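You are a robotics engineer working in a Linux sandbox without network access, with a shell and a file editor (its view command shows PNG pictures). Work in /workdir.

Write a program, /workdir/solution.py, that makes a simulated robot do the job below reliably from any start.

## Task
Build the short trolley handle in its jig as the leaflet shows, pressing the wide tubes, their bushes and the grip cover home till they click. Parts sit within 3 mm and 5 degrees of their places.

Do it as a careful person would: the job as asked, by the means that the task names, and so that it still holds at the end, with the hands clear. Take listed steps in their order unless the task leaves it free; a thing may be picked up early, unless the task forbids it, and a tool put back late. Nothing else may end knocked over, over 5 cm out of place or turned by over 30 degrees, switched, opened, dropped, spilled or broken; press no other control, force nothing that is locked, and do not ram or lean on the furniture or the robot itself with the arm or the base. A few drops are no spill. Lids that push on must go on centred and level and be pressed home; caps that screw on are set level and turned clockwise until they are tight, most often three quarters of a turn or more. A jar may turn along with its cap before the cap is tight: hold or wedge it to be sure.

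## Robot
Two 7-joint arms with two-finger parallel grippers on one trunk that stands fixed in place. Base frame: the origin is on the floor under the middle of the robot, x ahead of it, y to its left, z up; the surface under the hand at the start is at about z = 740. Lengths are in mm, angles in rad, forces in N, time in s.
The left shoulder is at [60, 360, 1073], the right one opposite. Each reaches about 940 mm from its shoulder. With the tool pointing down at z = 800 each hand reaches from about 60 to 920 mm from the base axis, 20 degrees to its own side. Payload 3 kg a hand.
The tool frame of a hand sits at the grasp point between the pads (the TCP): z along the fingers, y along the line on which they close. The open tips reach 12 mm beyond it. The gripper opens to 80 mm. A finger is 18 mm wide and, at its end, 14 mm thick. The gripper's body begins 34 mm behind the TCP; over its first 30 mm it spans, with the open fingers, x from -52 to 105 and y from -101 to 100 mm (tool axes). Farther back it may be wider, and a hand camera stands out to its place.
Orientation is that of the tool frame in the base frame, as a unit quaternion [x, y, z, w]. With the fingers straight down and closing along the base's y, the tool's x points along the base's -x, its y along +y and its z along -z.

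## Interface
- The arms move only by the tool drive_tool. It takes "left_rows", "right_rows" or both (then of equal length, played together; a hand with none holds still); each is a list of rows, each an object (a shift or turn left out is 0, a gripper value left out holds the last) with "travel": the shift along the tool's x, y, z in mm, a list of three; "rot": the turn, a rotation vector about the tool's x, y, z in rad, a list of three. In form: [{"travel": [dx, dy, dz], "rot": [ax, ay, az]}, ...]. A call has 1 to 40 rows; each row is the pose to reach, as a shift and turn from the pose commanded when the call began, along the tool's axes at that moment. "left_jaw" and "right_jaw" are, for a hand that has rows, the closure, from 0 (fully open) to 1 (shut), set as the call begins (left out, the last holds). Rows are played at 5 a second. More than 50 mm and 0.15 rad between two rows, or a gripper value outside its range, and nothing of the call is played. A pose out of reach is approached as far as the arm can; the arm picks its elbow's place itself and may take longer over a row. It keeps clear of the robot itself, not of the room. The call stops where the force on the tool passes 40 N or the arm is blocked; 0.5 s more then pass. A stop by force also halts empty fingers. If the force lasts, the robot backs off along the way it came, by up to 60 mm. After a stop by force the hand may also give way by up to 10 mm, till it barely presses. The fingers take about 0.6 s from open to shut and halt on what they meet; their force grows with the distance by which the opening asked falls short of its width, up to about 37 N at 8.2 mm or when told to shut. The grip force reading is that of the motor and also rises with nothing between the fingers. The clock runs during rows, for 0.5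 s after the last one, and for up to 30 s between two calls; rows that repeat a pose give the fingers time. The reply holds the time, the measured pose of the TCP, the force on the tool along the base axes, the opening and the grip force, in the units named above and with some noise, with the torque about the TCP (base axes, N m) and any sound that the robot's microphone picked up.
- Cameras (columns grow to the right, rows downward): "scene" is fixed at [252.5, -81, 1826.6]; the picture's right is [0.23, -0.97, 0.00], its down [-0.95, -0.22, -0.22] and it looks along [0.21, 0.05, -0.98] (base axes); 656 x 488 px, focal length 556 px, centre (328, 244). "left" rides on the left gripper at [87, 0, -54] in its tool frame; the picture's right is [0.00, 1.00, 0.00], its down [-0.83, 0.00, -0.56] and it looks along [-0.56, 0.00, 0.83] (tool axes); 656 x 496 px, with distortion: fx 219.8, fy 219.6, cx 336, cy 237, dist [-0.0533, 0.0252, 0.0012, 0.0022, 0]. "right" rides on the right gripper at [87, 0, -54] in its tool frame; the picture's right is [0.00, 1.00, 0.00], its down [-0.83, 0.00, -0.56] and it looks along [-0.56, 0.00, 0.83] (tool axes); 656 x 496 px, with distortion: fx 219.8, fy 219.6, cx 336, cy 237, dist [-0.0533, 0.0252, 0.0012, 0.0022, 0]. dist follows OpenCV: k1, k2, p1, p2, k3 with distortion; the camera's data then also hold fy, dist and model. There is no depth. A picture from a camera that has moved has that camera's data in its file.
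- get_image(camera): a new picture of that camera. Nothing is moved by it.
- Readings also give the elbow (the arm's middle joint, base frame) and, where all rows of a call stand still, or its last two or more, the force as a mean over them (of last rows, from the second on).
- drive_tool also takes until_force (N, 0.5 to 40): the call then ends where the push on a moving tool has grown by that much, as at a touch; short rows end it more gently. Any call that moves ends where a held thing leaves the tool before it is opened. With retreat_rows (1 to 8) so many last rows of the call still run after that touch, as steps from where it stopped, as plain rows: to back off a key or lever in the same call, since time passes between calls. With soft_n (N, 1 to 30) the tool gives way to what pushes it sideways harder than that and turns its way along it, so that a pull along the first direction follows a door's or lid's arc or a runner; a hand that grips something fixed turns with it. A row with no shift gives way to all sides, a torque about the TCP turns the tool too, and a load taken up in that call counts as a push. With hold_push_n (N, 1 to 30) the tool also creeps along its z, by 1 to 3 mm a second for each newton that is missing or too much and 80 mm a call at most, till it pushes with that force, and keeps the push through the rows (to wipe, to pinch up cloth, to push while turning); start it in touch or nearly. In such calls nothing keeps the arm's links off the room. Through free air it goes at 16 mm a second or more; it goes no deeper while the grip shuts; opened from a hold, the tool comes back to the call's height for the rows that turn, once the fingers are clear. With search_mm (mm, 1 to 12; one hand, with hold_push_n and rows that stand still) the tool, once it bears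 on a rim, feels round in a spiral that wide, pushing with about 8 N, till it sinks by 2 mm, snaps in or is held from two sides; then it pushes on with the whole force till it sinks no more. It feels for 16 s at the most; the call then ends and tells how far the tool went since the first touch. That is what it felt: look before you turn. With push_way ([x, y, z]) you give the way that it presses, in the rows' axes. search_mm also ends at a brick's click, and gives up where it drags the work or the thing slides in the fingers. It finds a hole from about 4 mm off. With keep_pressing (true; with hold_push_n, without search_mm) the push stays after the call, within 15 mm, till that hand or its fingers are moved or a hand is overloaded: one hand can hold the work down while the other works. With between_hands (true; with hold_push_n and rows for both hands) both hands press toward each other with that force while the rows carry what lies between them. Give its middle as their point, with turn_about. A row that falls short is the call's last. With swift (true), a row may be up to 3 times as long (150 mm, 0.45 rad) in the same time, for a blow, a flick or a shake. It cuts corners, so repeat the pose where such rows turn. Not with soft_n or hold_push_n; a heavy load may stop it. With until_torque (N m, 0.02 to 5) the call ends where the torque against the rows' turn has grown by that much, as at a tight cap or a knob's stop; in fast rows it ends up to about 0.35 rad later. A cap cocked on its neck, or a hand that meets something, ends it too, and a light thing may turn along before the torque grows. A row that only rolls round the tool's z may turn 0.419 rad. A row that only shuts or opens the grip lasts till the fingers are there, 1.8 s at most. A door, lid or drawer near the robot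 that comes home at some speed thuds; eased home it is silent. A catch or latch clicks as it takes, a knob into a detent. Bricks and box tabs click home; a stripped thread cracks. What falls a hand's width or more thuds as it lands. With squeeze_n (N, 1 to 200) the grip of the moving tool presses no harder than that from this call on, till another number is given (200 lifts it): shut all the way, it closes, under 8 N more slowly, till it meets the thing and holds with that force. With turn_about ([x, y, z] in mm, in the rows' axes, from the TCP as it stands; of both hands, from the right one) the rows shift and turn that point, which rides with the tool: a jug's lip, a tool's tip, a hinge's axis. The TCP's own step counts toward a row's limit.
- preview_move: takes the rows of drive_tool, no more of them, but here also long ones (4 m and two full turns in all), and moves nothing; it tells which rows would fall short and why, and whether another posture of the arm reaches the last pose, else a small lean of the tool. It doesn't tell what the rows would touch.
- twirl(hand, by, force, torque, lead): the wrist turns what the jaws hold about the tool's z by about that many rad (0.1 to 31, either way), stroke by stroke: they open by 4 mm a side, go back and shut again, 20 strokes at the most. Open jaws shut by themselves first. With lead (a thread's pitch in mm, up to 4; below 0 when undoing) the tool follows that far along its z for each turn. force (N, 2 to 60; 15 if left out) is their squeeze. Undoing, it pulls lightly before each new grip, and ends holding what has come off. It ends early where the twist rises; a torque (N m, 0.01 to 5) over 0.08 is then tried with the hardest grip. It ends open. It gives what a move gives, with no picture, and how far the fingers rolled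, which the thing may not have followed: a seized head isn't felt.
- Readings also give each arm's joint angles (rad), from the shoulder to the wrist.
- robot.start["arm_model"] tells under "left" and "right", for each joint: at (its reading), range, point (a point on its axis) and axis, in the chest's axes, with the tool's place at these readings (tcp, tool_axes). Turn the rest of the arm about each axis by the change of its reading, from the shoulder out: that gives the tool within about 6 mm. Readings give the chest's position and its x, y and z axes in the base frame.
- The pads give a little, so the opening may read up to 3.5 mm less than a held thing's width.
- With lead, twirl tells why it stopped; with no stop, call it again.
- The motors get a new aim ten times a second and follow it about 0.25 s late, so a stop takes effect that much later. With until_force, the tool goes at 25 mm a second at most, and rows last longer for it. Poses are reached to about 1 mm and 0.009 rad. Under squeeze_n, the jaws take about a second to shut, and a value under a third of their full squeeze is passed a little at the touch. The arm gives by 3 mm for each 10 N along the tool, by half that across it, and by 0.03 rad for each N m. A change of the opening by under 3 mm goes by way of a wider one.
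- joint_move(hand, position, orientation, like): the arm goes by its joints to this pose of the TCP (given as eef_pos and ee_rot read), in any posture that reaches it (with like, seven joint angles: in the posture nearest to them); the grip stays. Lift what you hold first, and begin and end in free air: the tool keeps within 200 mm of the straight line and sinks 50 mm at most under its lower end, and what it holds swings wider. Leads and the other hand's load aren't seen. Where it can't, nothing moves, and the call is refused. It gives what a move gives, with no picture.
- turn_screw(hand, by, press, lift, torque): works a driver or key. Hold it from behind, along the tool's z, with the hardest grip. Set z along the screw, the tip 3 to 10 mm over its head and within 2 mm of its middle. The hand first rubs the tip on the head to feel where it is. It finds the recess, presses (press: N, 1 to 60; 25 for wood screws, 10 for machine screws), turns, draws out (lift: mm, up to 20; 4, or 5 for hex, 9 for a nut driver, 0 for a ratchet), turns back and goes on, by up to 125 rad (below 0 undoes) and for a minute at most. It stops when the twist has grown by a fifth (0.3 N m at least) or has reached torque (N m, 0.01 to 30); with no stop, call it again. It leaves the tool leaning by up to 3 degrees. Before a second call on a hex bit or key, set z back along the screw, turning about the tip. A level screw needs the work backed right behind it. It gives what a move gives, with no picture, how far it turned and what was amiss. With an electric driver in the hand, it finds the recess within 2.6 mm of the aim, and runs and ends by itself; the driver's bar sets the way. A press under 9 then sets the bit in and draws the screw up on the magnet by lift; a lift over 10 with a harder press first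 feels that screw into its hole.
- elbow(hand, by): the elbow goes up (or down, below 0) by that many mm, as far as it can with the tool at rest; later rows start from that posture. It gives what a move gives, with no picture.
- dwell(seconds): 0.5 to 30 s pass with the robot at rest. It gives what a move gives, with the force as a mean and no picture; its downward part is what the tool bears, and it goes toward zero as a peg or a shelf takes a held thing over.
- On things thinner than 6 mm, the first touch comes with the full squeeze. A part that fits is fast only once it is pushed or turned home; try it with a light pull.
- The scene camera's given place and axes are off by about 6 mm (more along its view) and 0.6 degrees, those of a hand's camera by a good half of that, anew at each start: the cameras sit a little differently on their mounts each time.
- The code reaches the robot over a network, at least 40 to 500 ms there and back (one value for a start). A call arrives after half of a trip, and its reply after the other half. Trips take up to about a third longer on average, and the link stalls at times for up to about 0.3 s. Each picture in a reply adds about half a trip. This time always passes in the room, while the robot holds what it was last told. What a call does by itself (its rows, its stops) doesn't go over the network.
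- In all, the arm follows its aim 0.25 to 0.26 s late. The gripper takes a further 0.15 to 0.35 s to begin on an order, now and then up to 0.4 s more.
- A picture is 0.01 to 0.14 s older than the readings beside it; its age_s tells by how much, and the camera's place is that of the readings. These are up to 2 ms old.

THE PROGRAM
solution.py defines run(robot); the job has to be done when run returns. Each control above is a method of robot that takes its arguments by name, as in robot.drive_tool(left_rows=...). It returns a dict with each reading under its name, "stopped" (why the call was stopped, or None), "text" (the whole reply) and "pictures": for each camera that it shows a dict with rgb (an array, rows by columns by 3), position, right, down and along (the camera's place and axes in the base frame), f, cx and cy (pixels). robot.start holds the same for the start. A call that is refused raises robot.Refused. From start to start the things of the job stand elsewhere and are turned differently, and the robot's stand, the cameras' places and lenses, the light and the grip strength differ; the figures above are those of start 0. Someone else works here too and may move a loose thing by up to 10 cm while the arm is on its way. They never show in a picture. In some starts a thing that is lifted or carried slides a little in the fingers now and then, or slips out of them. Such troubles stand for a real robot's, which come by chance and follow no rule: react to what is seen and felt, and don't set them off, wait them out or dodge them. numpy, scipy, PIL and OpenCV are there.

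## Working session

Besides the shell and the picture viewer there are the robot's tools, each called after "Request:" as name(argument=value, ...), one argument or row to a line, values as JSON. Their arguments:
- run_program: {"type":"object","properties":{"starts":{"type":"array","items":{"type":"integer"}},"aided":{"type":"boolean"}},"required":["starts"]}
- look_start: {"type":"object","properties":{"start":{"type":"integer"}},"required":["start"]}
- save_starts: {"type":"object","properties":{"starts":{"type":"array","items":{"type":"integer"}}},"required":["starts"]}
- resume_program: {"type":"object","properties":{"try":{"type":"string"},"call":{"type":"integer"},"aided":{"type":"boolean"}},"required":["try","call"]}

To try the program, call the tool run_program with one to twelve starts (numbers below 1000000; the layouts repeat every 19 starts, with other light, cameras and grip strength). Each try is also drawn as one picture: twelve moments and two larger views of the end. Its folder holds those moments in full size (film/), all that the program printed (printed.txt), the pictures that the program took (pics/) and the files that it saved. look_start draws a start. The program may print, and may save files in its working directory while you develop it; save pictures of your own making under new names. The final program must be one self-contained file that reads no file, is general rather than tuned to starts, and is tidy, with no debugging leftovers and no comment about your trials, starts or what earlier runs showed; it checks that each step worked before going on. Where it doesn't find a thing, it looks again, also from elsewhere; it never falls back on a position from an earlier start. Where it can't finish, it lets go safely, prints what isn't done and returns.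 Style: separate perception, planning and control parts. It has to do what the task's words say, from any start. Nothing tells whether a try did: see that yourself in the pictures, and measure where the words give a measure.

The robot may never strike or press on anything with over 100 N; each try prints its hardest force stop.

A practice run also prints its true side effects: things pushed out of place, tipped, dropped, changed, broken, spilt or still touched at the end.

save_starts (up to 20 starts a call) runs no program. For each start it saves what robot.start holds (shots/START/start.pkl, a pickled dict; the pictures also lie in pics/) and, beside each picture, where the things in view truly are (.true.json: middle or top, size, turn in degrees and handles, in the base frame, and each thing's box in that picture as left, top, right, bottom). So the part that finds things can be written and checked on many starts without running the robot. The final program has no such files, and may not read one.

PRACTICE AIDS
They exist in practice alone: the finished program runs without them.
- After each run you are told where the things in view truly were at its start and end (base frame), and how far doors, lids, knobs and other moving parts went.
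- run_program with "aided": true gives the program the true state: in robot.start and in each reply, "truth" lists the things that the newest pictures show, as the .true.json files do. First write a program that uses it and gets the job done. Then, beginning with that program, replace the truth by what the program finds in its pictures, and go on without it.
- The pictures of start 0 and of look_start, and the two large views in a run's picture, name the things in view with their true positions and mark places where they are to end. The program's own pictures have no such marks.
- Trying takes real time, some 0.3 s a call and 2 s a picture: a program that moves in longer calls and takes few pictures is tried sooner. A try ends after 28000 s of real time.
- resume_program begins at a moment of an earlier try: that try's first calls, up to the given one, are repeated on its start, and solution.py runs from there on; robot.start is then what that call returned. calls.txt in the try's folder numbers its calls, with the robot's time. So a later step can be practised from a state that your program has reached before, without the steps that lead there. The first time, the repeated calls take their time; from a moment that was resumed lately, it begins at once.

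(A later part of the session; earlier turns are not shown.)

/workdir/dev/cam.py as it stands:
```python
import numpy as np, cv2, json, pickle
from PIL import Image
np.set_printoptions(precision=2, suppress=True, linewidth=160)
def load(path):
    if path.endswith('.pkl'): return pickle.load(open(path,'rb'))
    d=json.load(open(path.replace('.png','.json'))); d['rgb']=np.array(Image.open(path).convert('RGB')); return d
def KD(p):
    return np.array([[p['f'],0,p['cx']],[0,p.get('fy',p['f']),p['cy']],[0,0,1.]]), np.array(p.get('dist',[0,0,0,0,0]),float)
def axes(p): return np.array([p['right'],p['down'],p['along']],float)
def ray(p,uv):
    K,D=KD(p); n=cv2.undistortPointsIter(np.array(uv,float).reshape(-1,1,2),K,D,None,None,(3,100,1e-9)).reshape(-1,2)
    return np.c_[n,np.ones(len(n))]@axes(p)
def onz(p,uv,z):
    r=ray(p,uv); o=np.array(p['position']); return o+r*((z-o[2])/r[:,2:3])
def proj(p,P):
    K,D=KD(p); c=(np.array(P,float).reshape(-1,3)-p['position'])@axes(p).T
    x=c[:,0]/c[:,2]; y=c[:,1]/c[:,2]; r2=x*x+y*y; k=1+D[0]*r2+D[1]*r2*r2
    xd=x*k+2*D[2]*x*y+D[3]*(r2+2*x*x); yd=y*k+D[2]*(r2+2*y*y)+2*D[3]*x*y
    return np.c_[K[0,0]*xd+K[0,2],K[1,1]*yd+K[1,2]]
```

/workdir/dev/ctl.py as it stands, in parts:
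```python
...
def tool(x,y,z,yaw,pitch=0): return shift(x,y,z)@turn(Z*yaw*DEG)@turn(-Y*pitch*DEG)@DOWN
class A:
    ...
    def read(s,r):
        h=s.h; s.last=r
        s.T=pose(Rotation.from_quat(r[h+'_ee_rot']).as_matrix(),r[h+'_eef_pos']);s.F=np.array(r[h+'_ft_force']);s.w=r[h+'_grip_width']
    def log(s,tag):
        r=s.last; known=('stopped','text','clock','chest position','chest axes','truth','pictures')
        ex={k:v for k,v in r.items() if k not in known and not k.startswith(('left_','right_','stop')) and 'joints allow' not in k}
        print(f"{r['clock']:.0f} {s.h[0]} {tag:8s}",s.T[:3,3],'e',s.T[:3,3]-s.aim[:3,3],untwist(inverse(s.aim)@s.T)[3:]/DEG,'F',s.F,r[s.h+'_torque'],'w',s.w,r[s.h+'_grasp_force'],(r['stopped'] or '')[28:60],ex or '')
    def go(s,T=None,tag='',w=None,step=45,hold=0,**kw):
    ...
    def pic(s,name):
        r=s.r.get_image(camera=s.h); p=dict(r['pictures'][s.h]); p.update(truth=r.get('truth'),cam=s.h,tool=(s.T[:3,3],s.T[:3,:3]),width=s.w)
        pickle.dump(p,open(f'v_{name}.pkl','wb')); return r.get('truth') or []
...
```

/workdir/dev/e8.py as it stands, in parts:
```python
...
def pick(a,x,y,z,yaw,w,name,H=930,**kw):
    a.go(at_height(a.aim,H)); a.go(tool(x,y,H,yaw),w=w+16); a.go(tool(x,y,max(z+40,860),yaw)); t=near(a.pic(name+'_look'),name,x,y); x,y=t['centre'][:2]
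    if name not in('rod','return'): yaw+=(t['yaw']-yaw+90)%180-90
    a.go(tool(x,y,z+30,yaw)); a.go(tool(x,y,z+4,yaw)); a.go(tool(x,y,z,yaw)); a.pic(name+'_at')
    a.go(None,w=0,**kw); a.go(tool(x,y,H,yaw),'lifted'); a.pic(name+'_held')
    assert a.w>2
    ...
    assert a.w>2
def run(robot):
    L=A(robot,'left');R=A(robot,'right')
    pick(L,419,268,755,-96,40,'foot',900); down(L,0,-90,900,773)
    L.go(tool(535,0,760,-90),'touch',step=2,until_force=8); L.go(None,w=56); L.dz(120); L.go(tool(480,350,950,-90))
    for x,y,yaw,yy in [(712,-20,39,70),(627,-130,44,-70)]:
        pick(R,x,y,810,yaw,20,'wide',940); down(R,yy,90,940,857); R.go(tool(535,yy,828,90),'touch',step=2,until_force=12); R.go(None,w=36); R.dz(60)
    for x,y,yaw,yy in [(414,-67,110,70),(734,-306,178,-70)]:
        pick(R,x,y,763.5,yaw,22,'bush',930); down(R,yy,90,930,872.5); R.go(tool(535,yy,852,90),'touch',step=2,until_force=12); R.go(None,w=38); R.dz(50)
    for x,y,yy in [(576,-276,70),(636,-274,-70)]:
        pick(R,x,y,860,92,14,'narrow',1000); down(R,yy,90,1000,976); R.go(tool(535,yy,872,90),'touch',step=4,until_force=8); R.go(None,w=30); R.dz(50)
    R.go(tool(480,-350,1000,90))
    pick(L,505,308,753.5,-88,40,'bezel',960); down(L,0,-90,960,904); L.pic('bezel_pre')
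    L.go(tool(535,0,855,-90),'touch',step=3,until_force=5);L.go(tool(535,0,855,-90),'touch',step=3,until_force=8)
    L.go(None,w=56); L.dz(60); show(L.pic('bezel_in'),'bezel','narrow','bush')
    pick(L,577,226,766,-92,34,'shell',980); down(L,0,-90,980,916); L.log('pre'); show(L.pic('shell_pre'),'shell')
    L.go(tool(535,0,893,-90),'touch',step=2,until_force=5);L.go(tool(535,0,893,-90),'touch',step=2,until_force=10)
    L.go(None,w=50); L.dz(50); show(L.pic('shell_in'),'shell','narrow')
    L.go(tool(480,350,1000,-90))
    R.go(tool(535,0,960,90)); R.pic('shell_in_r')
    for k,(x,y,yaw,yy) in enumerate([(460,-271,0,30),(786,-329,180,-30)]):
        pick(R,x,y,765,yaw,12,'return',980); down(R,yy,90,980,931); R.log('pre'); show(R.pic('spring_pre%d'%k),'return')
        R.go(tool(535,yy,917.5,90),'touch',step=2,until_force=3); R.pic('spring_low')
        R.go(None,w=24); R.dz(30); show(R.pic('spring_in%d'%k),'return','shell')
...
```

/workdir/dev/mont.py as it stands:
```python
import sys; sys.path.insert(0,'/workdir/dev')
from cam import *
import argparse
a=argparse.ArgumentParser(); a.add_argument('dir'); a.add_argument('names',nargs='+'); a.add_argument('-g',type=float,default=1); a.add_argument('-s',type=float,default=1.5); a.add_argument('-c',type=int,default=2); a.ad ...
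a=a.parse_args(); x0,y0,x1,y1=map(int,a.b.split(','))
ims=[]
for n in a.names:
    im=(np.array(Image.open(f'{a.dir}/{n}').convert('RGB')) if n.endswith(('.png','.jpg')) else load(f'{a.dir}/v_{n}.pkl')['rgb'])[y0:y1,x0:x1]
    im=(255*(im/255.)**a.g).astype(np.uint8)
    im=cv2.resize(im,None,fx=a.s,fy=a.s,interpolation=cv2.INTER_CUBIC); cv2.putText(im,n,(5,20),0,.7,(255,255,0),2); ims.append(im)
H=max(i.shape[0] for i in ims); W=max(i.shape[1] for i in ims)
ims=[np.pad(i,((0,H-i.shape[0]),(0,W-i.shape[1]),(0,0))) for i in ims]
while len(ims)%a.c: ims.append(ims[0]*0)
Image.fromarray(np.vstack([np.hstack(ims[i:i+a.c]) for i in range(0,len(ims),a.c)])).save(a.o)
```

Request:
resume_program(
  try="011_start0",
  call=230,
  aided=true,
)

```text
start 0: the program ran to its end; ended at 466 s after 94 calls; force stops 0; side effects: none; picture: runs/013_start0/film.png
truly, at the start (base frame, mm): foot bracket middle [419.0, 268.0, 757.0], turned -96.0 degrees; top bezel middle [505.0, 308.0, 746.0], turned -88.0 degrees; grip shell middle [577.0, 226.0, 762.0], turned 88.0 degrees; button bar middle [444.0, -226.0, 750.0], turned 174.0 degrees; narrow tube middle [576.0, -276.0, 808.0], turned -88.0 degrees; push rod middle [579.0, -336.0, 800.0], turned -88.0 degrees; return spring middle [460.0, -271.0, 751.0], turned 56.0 degrees; narrow tube middle [636.0, -274.0, 808.0], turned -88.0 degrees; push rod middle [639.0, -334.0, 800.0], turned -88.0 degrees; return spring middle [786.0, -329.0, 751.0], turned -7.0 degrees; grip cover middle [677.0, 150.0, 749.0], turned 68.0 degrees; wide tube middle [627.0, -130.0, 780.0], turned -136.0 degrees; guide bush middle [414.0, -67.0, 751.0], turned 110.0 degrees; wide tube middle [712.0, -20.0, 780.0], turned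 39.0 degrees; guide bush middle [734.0, -306.0, 751.0], turned 178.0 degrees; spring stand middle [495.0, -352.0, 748.0], turned -90.0 degrees
truly, at the end (base frame, mm): foot bracket middle [535.0, 0.0, 767.0], turned -90.0 degrees; top bezel middle [535.0, 0.0, 854.0], turned -90.0 degrees; grip shell middle [536.0, -1.0, 896.0], turned 90.0 degrees; button bar middle [536.0, -2.0, 922.0], turned -90.0 degrees; narrow tube middle [536.0, 69.0, 826.0], turned -90.0 degrees; narrow tube middle [536.0, -71.0, 826.0], turned -90.0 degrees; grip cover middle [536.0, -1.0, 914.0], turned 90.0 degrees; wide tube middle [536.0, -71.0, 806.0], turned -90.0 degrees; guide bush middle [535.0, 70.0, 849.0], turned 90.0 degrees; wide tube middle [535.0, 70.0, 806.0], turned 90.0 degrees; guide bush middle [535.0, -70.0, 849.0], turned 90.0 degrees; spring stand middle [495.0, -352.0, 748.0], turned -90.0 degrees; tube stand middle [606.0, -271.0, 755.0], turned -88.0 degrees; leaflet middle [883.0, -30.0, 873.0], turned -83.0 degrees
 0.0, 0.01] w 33.2 37.1  
   TRUE grip cover [536.0, -2.0, 945.0] 90.0 0 [935.0, 955.0]
445 l touch    [535.6   0.9 920.5] e [ 0.51 -0.63  5.5 ] [ 0.08 -0.03 -0.11] F [-1.  -0.3  0.9] [0.01, 0.03, 0.01] w 33.2 37.6 ): the force on the tool changed 
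447 l press    [535.6   0.9 920.4] e [0.  0.  0.9] [ 0.08 -0.03 -0.11] F [0.  0.2 2.1] [0.05, 0.05, 0.02] w 33.2 36.9  
448 l press    [535.3   1.1 919.4] e [-0.3   0.2   0.63] [ 0.14  0.06 -0.08] F [1.  0.3 2.3] [0.09, 0.04, 0.03] w 33.2 36.9  {'heard': 'snap'}
450 l press    [535.5   0.9 919.4] e [-0.1   0.    1.63] [-0.02 -0.1  -0.08] F [-1.   0.6  6.1] [0.12, 0.09, 0.0] w 33.2 37.4  
451 l press    [535.7   0.7 919.4] e [ 0.1  -0.2   2.63] [ 0.06 -0.02 -0.08] F [-2.4  1.   8.4] [0.1, 0.09, -0.05] w 33.2 37.2  
452 l press    [535.8   0.7 919.4] e [ 0.2  -0.2   3.63] [-0.02 -0.1  -0.08] F [-1.1  1.4  6.9] [0.11, 0.12, -0.01] w 33.2 37.0  
453 l press    [536.    0.3 919.4] e [ 0.4  -0.6   4.63] [ 0.06 -0.02 -0.08] F [-0.7  1.4 10.5] [0.13, 0.15, -0.03] w 33.2 37.3  
455 l press    [536.1   0.4 919.4] e [ 0.5  -0.5   5.63] [-0.02 -0.1  -0.08] F [-1.5  1.2 11.7] [0.11, 0.15, -0.06] w 33.2 36.6  
456 l press    [536.2   0.4 919.4] e [ 0.6  -0.5   6.63] [-0.02 -0.1  -0.08] F [-0.8  0.4 12.3] [0.13, 0.13, -0.04] w 33.2 37.0  
457 l press    [536.3   0.4 919.4] e [ 0.7  -0.5   7.63] [-0.02 -0.1  -0.08] F [-2.   1.  14.4] [0.12, 0.17, -0.03] w 33.2 36.7  
459 l press    [536.    0.3 919.4] e [ 0.4  -0.6   8.63] [-0.11 -0.02 -0.08] F [-1.3  1.  15.7] [0.15, 0.18, -0.01] w 33.2 36.8  
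460 l press    [536.4   0.3 919.3] e [ 0.8  -0.6   9.53] [-0.02 -0.1  -0.08] F [-3.4  1.3 17.8] [0.12, 0.21, -0.06] w 33.2 37.1  
461 l press    [536.2   0.3 919.3] e [ 0.6  -0.6  10.53] [-0.02 -0.1  -0.08] F [-1.9  1.5 19.7] [0.18, 0.2, -0.03] w 33.2 37.4  
   TRUE top bezel [535.0, 0.0, 854.0] -90.0 0 [848.0, 860.0]
   TRUE grip shell [536.0, -1.0, 896.0] 90.0 0 [874.0, 918.0]
   TRUE button bar [536.0, -2.0, 922.0] -90.0 0 [912.0, 932.0]
   TRUE narrow tube [536.0, 69.0, 826.0] -90.0 0 [766.0, 886.0]
   TRUE push rod [536.0, 68.0, 858.0] -89.0 0 [806.0, 911.0]
   TRUE narrow tube [536.0, -71.0, 826.0] -90.0 0 [766.0, 886.0]
   TRUE push rod [535.0, -71.0, 858.0] -78.0 0 [806.0, 911.0]
   TRUE return spring [536.0, -31.0, 901.0] -92.0 0 [890.0, 912.0]
   TRUE grip cover [536.0, -1.0, 914.0] 90.0 0 [904.0, 923.0]
   TRUE guide bush [535.0, 70.0, 849.0] 90.0 0 [838.0, 860.0]
   TRUE guide bush [535.0, -70.0, 849.0] 90.0 0 [838.0, 860.0]
```

```bash
cd /workdir; mkdir -p keep/r13; cp runs/013_start0/v_*.pkl keep/r13/; head -36 runs/013_start0/printed.txt | cut -c1-170;  python dev/mont.py keep/r13 spy_rod0 spy_rod1 rodt_closed cover_under spy_cover spy_done -g 0.8 -s 1.5 -c 2
```

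```text
341 r enter    [534.4  67.8 985.6] e [-0.6  0.3  0.6] [-0.   -0.16 -0.08] F [-1.1 -0.8  0.4] [-0.02, 0.02, -0.02] w 4.7 36.9  
346 r touch    [534.7  67.4 925.4] e [-0.12 -0.19  0.4 ] [-0.   -0.11 -0.06] F [-0.2 -0.2 -0.2] [0.0, 0.0, 0.02] w 4.7 37.3  
   TRUE grip shell [535.0, -1.0, 896.0] 90.0 0 [874.0, 918.0]
   TRUE push rod [535.0, 69.0, 858.0] -89.0 0 [806.0, 911.0]
357 r at       [ 638.5 -333.5  849.9] e [-0.5  0.5 -0.1] [0.01 0.06 0.04] F [-1.2  0.5  0.4] [0.0, 0.01, -0.01] w 21.4 0.1  
359 r close    [ 638.5 -333.6  849.9] e [-0.35  0.25 -0.07] [0.   0.04 0.03] F [-0.3 -1.1  0. ] [-0.02, 0.05, 0.01] w 5.0 37.1  
   TRUE push rod [535.0, 69.0, 858.0] -89.0 0 [806.0, 911.0]
362 r lifted   [ 636.8 -335.8 1038.5] e [-2.2 -1.8 -1.5] [ 0.08 -0.05  0.13] F [-0.1 -0.7 -0.6] [-0.02, 0.0, 0.01] w 5.1 37.0  
   TRUE push rod [535.0, 69.0, 858.0] -89.0 0 [806.0, 911.0]
   TRUE push rod [637.0, -336.0, 989.0] -88.0 0 [937.0, 1042.0]
368 r pre      [536.2 -70.  996. ] e [ 0.84 -0.    0.  ] [0.04 0.14 0.12] F [ 0.3 -0.1 -0.6] [-0.03, -0.01, 0.01] w 5.1 37.0  
   TRUE push rod [535.0, 69.0, 858.0] -89.0 0 [806.0, 911.0]
   TRUE push rod [536.0, -71.0, 946.0] -78.0 0 [894.0, 999.0]
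373 r enter    [534.5 -70.  984.7] e [-0.44 -0.06 -0.24] [0.04 0.14 0.12] F [-0.2 -0.5 -0.4] [-0.01, -0.01, -0.02] w 5.1 37.4  
376 r touch    [534.2 -70.1 935.1] e [-0.61 -0.14  0.1 ] [0.03 0.1  0.08] F [-0.5  0.9 -0.3] [0.0, -0.02, 0.01] w 5.1 37.2  
   TRUE grip shell [535.0, -1.0, 896.0] 90.0 0 [874.0, 918.0]
   TRUE push rod [535.0, 69.0, 858.0] -89.0 0 [806.0, 911.0]
   TRUE push rod [535.0, -71.0, 858.0] -78.0 0 [806.0, 911.0]
394 r lifted   [ 442.5 -224.5  977.7] e [-1.5  1.5 -2.3] [ 0.01  0.11 -0.04] F [-0.1  0.5 -0.9] [0.02, 0.12, 0.01] w 13.3 37.1  
402 r pre      [536.3  -1.3 943.2] e [ 0.91 -0.91  0.84] [-0.11 -0.11 -0.06] F [-0.3 -0.5 -0.3] [-0.03, 0.04, -0.03] w 13.3 37.3  
   TRUE button bar [536.0, -2.0, 934.0] -90.0 0 [923.0, 944.0]
406 r touch    [535.5  -1.  931.7] e [ 0.35 -0.55  6.7 ] [-0.06 -0.06 -0.06] F [0.3 1.3 0.7] [-0.04, -0.03, -0.02] w 13.3 36.6 ): the force on the tool changed 
   TRUE grip shell [535.0, -1.0, 896.0] 90.0 0 [874.0, 918.0]
   TRUE button bar [536.0, -1.0, 922.0] -90.0 0 [912.0, 932.0]
   TRUE push rod [535.0, 69.0, 858.0] -89.0 0 [806.0, 911.0]
   TRUE push rod [535.0, -71.0, 858.0] -78.0 0 [806.0, 911.0]
   TRUE return spring [535.0, -31.0, 901.0] -92.0 0 [890.0, 912.0]
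432 l lifted   [ 673.8  151.  1000.7] e [-3.2  1.   0.7] [ 0.32 -0.06 -0.08] F [ 0.2  0.3 -1.6] [-0.01, 0.02, 0.03] w 33.2 36.7  
440 l pre      [535.7   0.1 951.7] e [ 0.49  0.07 -0.21] [0.11 0.23 0.23] F [0.5 0.3 0. ] [0.01, 0.0, 0.01] w 33.2 37.1  
   TRUE grip cover [536.0, -2.0, 945.0] 90.0 0 [935.0, 955.0]
445 l touch    [535.6   0.9 920.5] e [ 0.51 -0.63  5.5 ] [ 0.08 -0.03 -0.11] F [-1.  -0.3  0.9] [0.01, 0.03, 0.01] w 33.2 37.6 ): the force on the tool changed 
447 l press    [535.6   0.9 920.4] e [0.  0.  0.9] [ 0.08 -0.03 -0.11] F [0.  0.2 2.1] [0.05, 0.05, 0.02] w 33.2 36.9  
448 l press    [535.3   1.1 919.4] e [-0.3   0.2   0.63] [ 0.14  0.06 -0.08] F [1.  0.3 2.3] [0.09, 0.04, 0.03] w 33.2 36.9  {'heard': 'snap'}
450 l press    [535.5   0.9 919.4] e [-0.1   0.    1.63] [-0.02 -0.1  -0.08] F [-1.   0.6  6.1] [0.12, 0.09, 0.0] w 33.2 37.4  
451 l press    [535.7   0.7 919.4] e [ 0.1  -0.2   2.63] [ 0.06 -0.02 -0.08] F [-2.4  1.   8.4] [0.1, 0.09, -0.05] w 33.2 37.2  
452 l press    [535.8   0.7 919.4] e [ 0.2  -0.2   3.63] [-0.02 -0.1  -0.08] F [-1.1  1.4  6.9] [0.11, 0.12, -0.01] w 33.2 37.0  
```

View /workdir/pics/m.png

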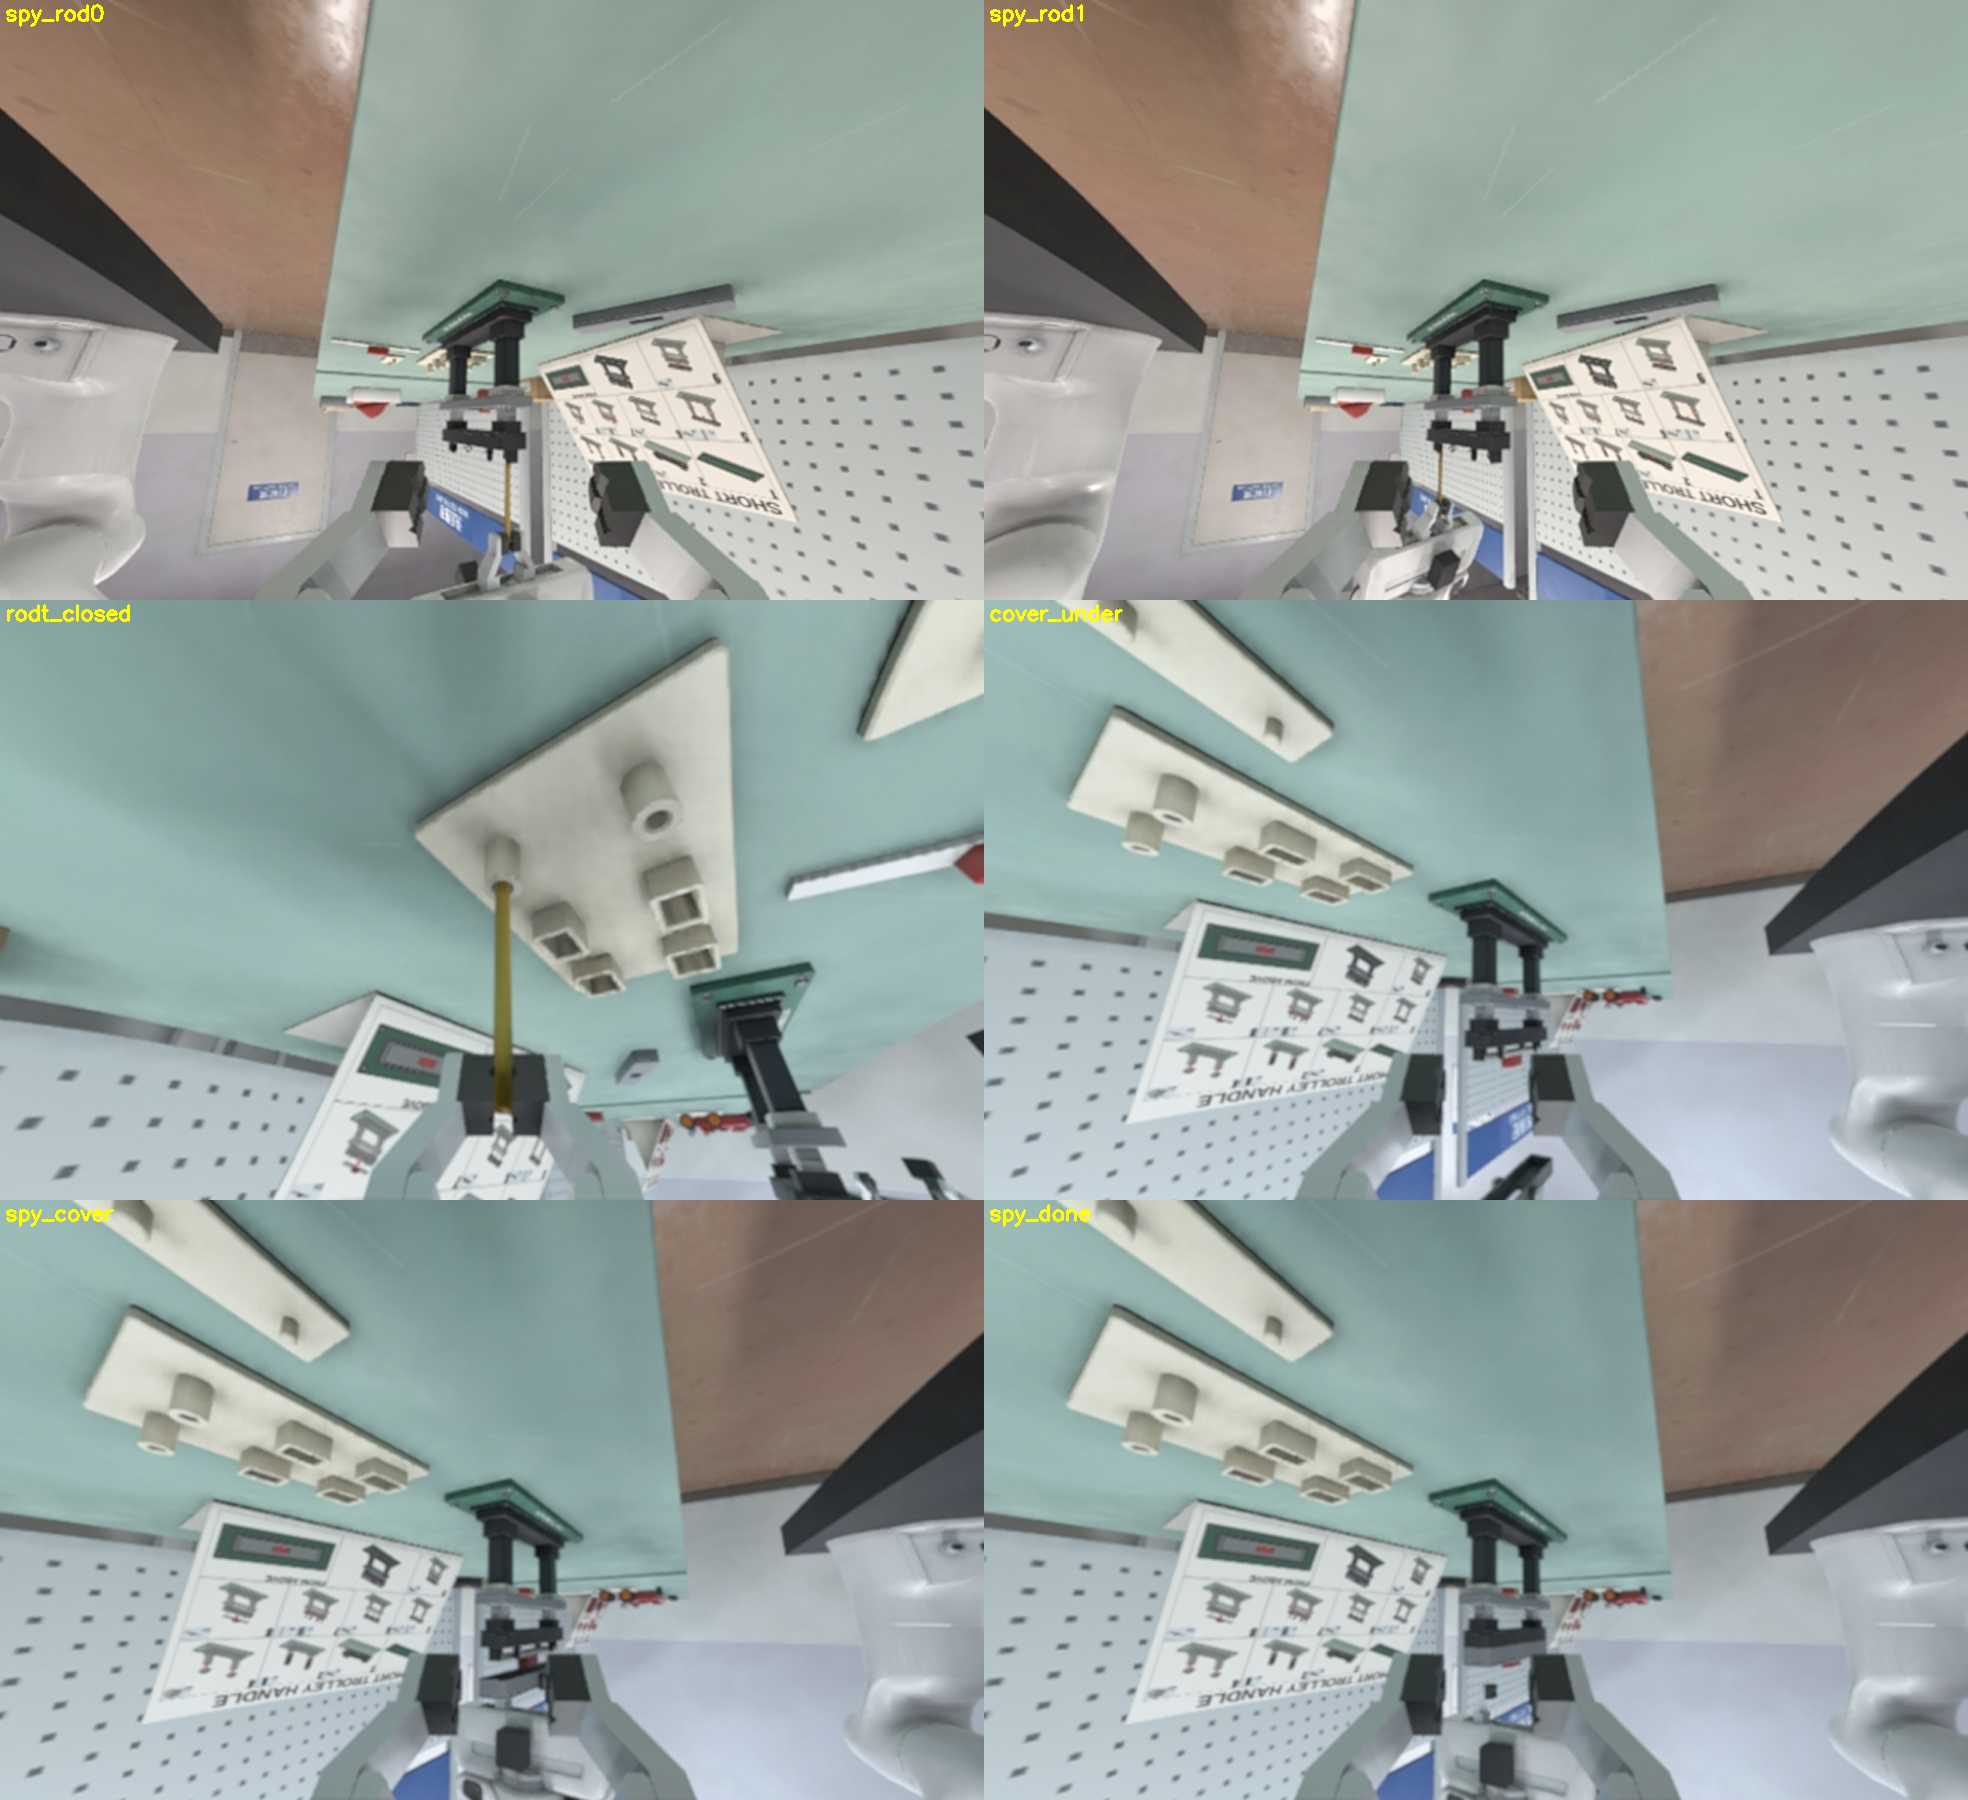

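```bash
cd /workdir; python - <<'E'
s=open('dev/e8.py').read()
head=s[:s.index('def run(')]
body='''
def run(robot):
    L=A(robot,'left');R=A(robot,'right')
    def present(a,b,s,x,y,z,yaw,w,name):
        d=z-740
        b.go(tool(520,-s*75,1060,s*90,50),w=80)
        pick(a,x,y,z,yaw,w,name,1000)
        a.go(tool(520,s*250,1040,-s*90)); a.go(tool(520,s*(d+20),1030,-s*90,85)); a.log('show'); b.pic('u_'+name+'0'); pickle.dump(a.T,open('t_'+name+'0.pkl','wb'))
        a.go(tool(520,s*(d+20),1030+d*.4,-s*70,60)); b.pic('u_'+name+'1'); pickle.dump(a.T,open('t_'+name+'1.pkl','wb'))
        a.go(tool(520,s*250,1040,-s*90)); a.go(tool(x,y,1000,yaw)); a.go(tool(x,y,z+28,yaw));a.go(tool(x,y,z+24,yaw)); a.go(tool(x,y,z,yaw),until_force=4); a.go(None,w=w+16); a.go(tool(x,y,1000,yaw))
    L.go(tool(480,350,1050,-90))
    for p in [(419,268,755,-96,40,'foot'),(505,308,753.5,-88,40,'bezel'),(577,226,766,-92,34,'shell'),(677,150,756,-112,34,'cover')]: present(L,R,1,*p)
    R.go(tool(480,-350,1050,90))
    for p in [(576,-276,860,92,14,'narrow'),(734,-306,763.5,178,22,'bush'),(444,-226,760,-6,14,'bar')]: present(R,L,-1,*p)
'''
open('dev/e11.py','w').write(head+body)
E
cat src/10_geometry.py dev/ctl.py dev/e11.py > solution.py
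```

```text
(no output)
```

Request:
run_program(
  starts=[0],
  aided=true,
)

```text
start 0: the program crashed; ended at 254 s after 158 calls; force stops 2, the hardest at 40 N; side effects: none; picture: runs/014_start0/film.png
truly, at the start (base frame, mm): foot bracket middle [419.0, 268.0, 757.0], turned -96.0 degrees; top bezel middle [505.0, 308.0, 746.0], turned -88.0 degrees; grip shell middle [577.0, 226.0, 762.0], turned 88.0 degrees; button bar middle [444.0, -226.0, 750.0], turned 174.0 degrees; narrow tube middle [576.0, -276.0, 808.0], turned -88.0 degrees; push rod middle [579.0, -336.0, 800.0], turned -88.0 degrees; return spring middle [460.0, -271.0, 751.0], turned 56.0 degrees; narrow tube middle [636.0, -274.0, 808.0], turned -88.0 degrees; push rod middle [639.0, -334.0, 800.0], turned -88.0 degrees; return spring middle [786.0, -329.0, 751.0], turned -7.0 degrees; grip cover middle [677.0, 150.0, 749.0], turned 68.0 degrees; wide tube middle [627.0, -130.0, 780.0], turned -136.0 degrees; guide bush middle [414.0, -67.0, 751.0], turned 110.0 degrees; wide tube middle [712.0, -20.0, 780.0], turned 39.0 degrees; guide bush middle [734.0, -306.0, 751.0], turned 178.0 degrees; spring stand middle [495.0, -352.0, 748.0], turned -90.0 degrees
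truly, at the end (base frame, mm): foot bracket middle [418.0, 267.0, 757.0], turned -97.0 degrees; top bezel middle [498.0, 390.0, 746.0], turned -91.0 degrees; grip shell middle [577.0, 226.0, 762.0], turned 88.0 degrees; button bar middle [444.0, -226.0, 750.0], turned 174.0 degrees; narrow tube middle [576.0, -276.0, 808.0], turned -88.0 degrees; return spring middle [460.0, -271.0, 751.0], turned 56.0 degrees; narrow tube middle [636.0, -274.0, 808.0], turned -88.0 degrees; push rod middle [639.0, -334.0, 800.0], turned -88.0 degrees; return spring middle [786.0, -329.0, 751.0], turned -7.0 degrees; grip cover middle [677.0, 150.0, 749.0], turned 68.0 degrees; wide tube middle [627.0, -130.0, 780.0], turned -136.0 degrees; guide bush middle [414.0, -67.0, 751.0], turned 110.0 degrees; wide tube middle [712.0, -20.0, 780.0], turned 39.0 degrees; guide bush middle [732.0, -306.0, 751.0], turned 179.0 degrees; tube stand middle [606.0, -271.0, 755.0], turned -88.0 degrees; leaflet middle [883.0, -30.0, 873.0], turned -83.0 degrees
 w 55.6 0.1 : the force on the tool passed i 
56 l          [506.4 307.7 764.4] e [ 1.4 -0.3 10.9] [0.97 0.02 0.22] F [-0.4 -0.6  3.1] [-0.03, -0.05, 0.04] w 0.1 27.8 : the force on the tool passed i 
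59 l lifted   [505.5 308.5 999.7] e [ 0.5  0.5 -0.3] [ 0.89 -0.07  0.22] F [ 0.3 -0.2  0.2] [0.0, 0.0, 0.0] w 28.8 0.0  
64 l show     [ 521.9   33.4 1029.3] e [ 1.33 -0.07 -0.49] [ 0.17  0.11 -0.31] F [-0.2 -1.9  0.1] [-0.02, 0.03, 0.01] w 28.8 0.0  
95 l lifted   [575.9 227.1 997.5] e [-1.1  1.1 -2.5] [ 0.    0.16 -0.06] F [0.  0.7 0. ] [0.02, 0.02, -0.01] w 33.7 37.1  
100 l show     [ 518.3   45.7 1031.2] e [-1.19 -0.21  0.84] [ 0.16 -0.29 -0.07] F [ 0.   0.3 -1.6] [0.0, -0.02, 0.0] w 33.7 36.4  
134 l lifted   [677.8 150.3 997.5] e [ 0.8  0.3 -2.5] [-0.1  -0.06 -0.4 ] F [ 0.8 -0.2 -0.5] [-0.01, 0.0, -0.01] w 33.2 37.0  
141 l show     [ 519.6   35.5 1033.4] e [-0.28 -0.35  2.38] [0.11 0.07 0.21] F [-1.  -0.1 -1. ] [0.0, -0.01, -0.01] w 33.2 36.9  
177 r lifted   [ 577.  -275.7 1000.6] e [1.  0.3 0.6] [0.08 0.08 0.06] F [ 0.1 -0.3 -0.1] [-0.01, 0.04, 0.01] w 13.3 36.6  
182 r show     [ 519.5 -140.7 1030.6] e [-0.35 -0.49  0.42] [-0.   -0.05 -0.  ] F [-0.9 -0.4 -0.5] [-0.03, -0.01, -0.04] w 13.3 37.1  
213 r lifted   [ 734.2 -306.9  999.4] e [ 0.2 -0.9 -0.6] [-0.23  0.12 -0.05] F [-0.7  0.1  0.1] [0.0, -0.01, -0.01] w 21.3 36.8  
219 r show     [ 521.2  -42.5 1028.6] e [ 0.84  0.7  -0.98] [-0.08  0.11 -0.08] F [ 0.  -0.6  0. ] [0.02, -0.01, 0.01] w 21.3 38.1  
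253 r lifted   [511.   29.9 796.9] e [  67.   255.9 -203.1] [ 0.13  0.12 86.75] F [-0.6  0.6 -0.6] [-0.03, -0.04, 0.05] w 0.2 28.0  {'right hand out of reach, approached as far as the arm can': 'row 1 (row 1: the arm would meet the other arm; short by 41.0 mm and 0.052 rad)'}
Traceback (most recent call last):
  File "solution.py", line 214, in run
    for p in [(576,-276,860,92,14,'narrow'),(734,-306,763.5,178,22,'bush'),(444,-226,760,-6,14,'bar')]: present(R,L,-1,*p)
                                                                                                        ~~~~~~~^^^^^^^^^^^
  File "solution.py", line 207, in present
    pick(a,x,y,z,yaw,w,name,1000)
    ~~~~^^^^^^^^^^^^^^^^^^^^^^^^^
  File "solution.py", line 196, in pick
    assert a.w>2
           ^^^^^
AssertionError
```

```bash
cd /workdir; mkdir -p keep/r14; cp runs/014_start0/*.pkl keep/r14/;  python dev/mont.py keep/r14 u_foot0 u_bezel0 u_bezel1 u_shell0 u_shell1 u_cover0 u_cover1 u_narrow0 u_narrow1 u_bush0 u_bush1 u_bar1 -g 0.6 -s 2 -c 6 -b 250,40,412,400
```

```text
Traceback (most recent call last):
  File "/workdir/dev/mont.py", line 8, in <module>
    im=(np.array(Image.open(f'{a.dir}/{n}').convert('RGB')) if n.endswith(('.png','.jpg')) else load(f'{a.dir}/v_{n}.pkl')['rgb'])[y0:y1,x0:x1]
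                                                                                                ~~~~^^^^^^^^^^^^^^^^^^^^^^
  File "/workdir/dev/cam.py", line 5, in load
    if path.endswith('.pkl'): return pickle.load(open(path,'rb'))
                                                 ~~~~^^^^^^^^^^^
FileNotFoundError: [Errno 2] No such file or directory: 'keep/r14/v_u_bar1.pkl'
```

View /workdir/pics/m.png

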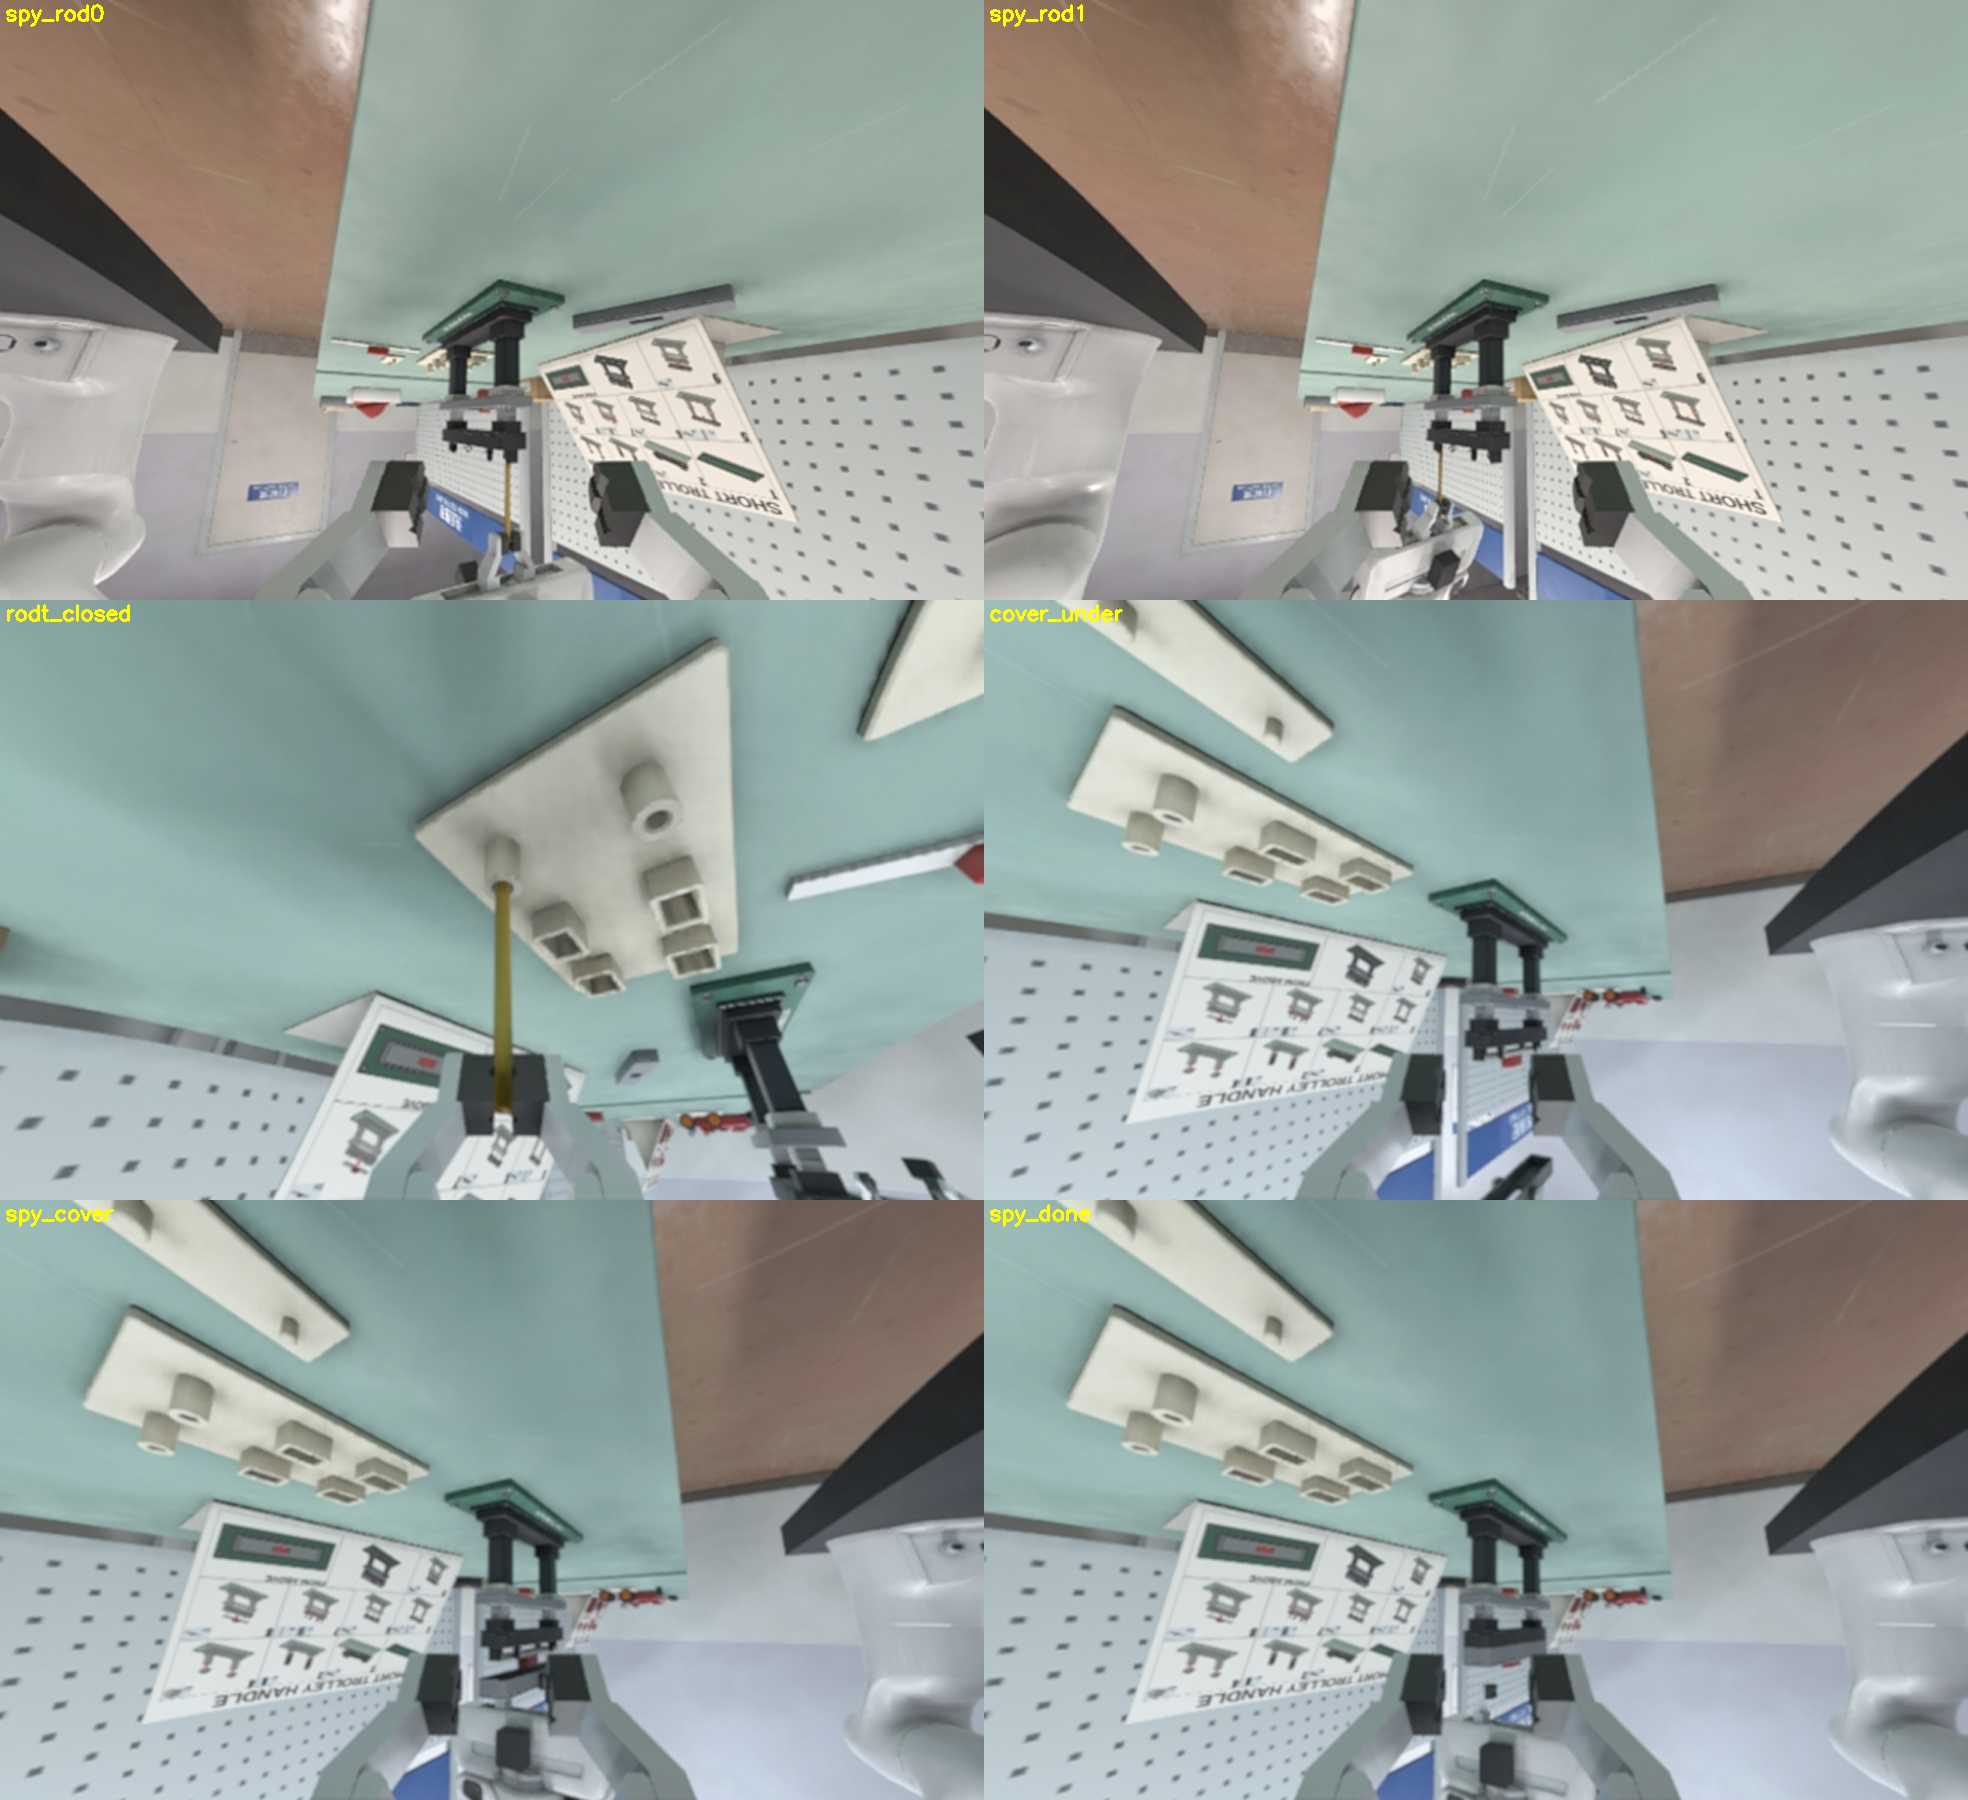

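```bash
cd /workdir; head -5 runs/014_start0/printed.txt | cut -c1-200; python - <<'E'
import pickle
for n in ['foot_look','foot_held','bezel_look','bezel_at','bezel_held','shell_look','shell_held']:
    p=pickle.load(open(f'keep/r14/v_{n}.pkl','rb')); print(n,p['tool'][0],[(t['centre'],t['yaw']) for t in p['truth'] if 'bezel' in t['name']])
E
python dev/mont.py keep/r14 u_foot0 u_bezel0 u_shell0 u_shell1 u_cover0 u_cover1 u_narrow0 u_narrow1 u_bush0 u_bush1 -g 0.6 -s 1.8 -c 5 -b 250,40,412,400 -o pics/u.png
```

```text
21 l lifted   [423.6 269.5 999. ] e [ 4.6  1.5 -1. ] [ 0.    0.   -0.09] F [-0.5 -1.4 -1.5] [0.03, 0.03, 0.04] w 39.5 37.1  
26 l show     [ 520.    36.2 1028.2] e [ 0.    0.84 -1.26] [ 0.12 -0.01 -0.03] F [-0.8  0.6 -0.3] [0.04, -0.01, 0.03] w 39.5 37.0  
54 l          [506.2 309.4 764.4] e [1.2 1.4 6.9] [0.16 0.   0.06] F [-0.7  1.5  1.9] [0.0, 0.07, 0.01] w 55.6 0.1 : the force on the tool passed i 
56 l          [506.4 307.7 764.4] e [ 1.4 -0.3 10.9] [0.97 0.02 0.22] F [-0.4 -0.6  3.1] [-0.03, -0.05, 0.04] w 0.1 27.8 : the force on the tool passed i 
59 l lifted   [505.5 308.5 999.7] e [ 0.5  0.5 -0.3] [ 0.89 -0.07  0.22] F [ 0.3 -0.2  0.2] [0.0, 0.0, 0.0] w 28.8 0.0  
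foot_look [421.2 268.7 858. ] [([505.0, 308.0, 746.0], -88.0)]
foot_held [423.6 269.5 999. ] [([505.0, 308.0, 746.0], -88.0)]
bezel_look [502.9 307.6 861.1] [([505.0, 308.0, 746.0], -88.0)]
bezel_at [506.6 309.3 763.9] [([494.0, 391.0, 746.0], -87.0)]
bezel_held [505.5 308.5 999.7] [([498.0, 390.0, 746.0], -91.0)]
shell_look [576.2 228.1 856.1] [([498.0, 390.0, 746.0], -91.0)]
shell_held [575.9 227.1 997.5] [([498.0, 390.0, 746.0], -91.0)]
```

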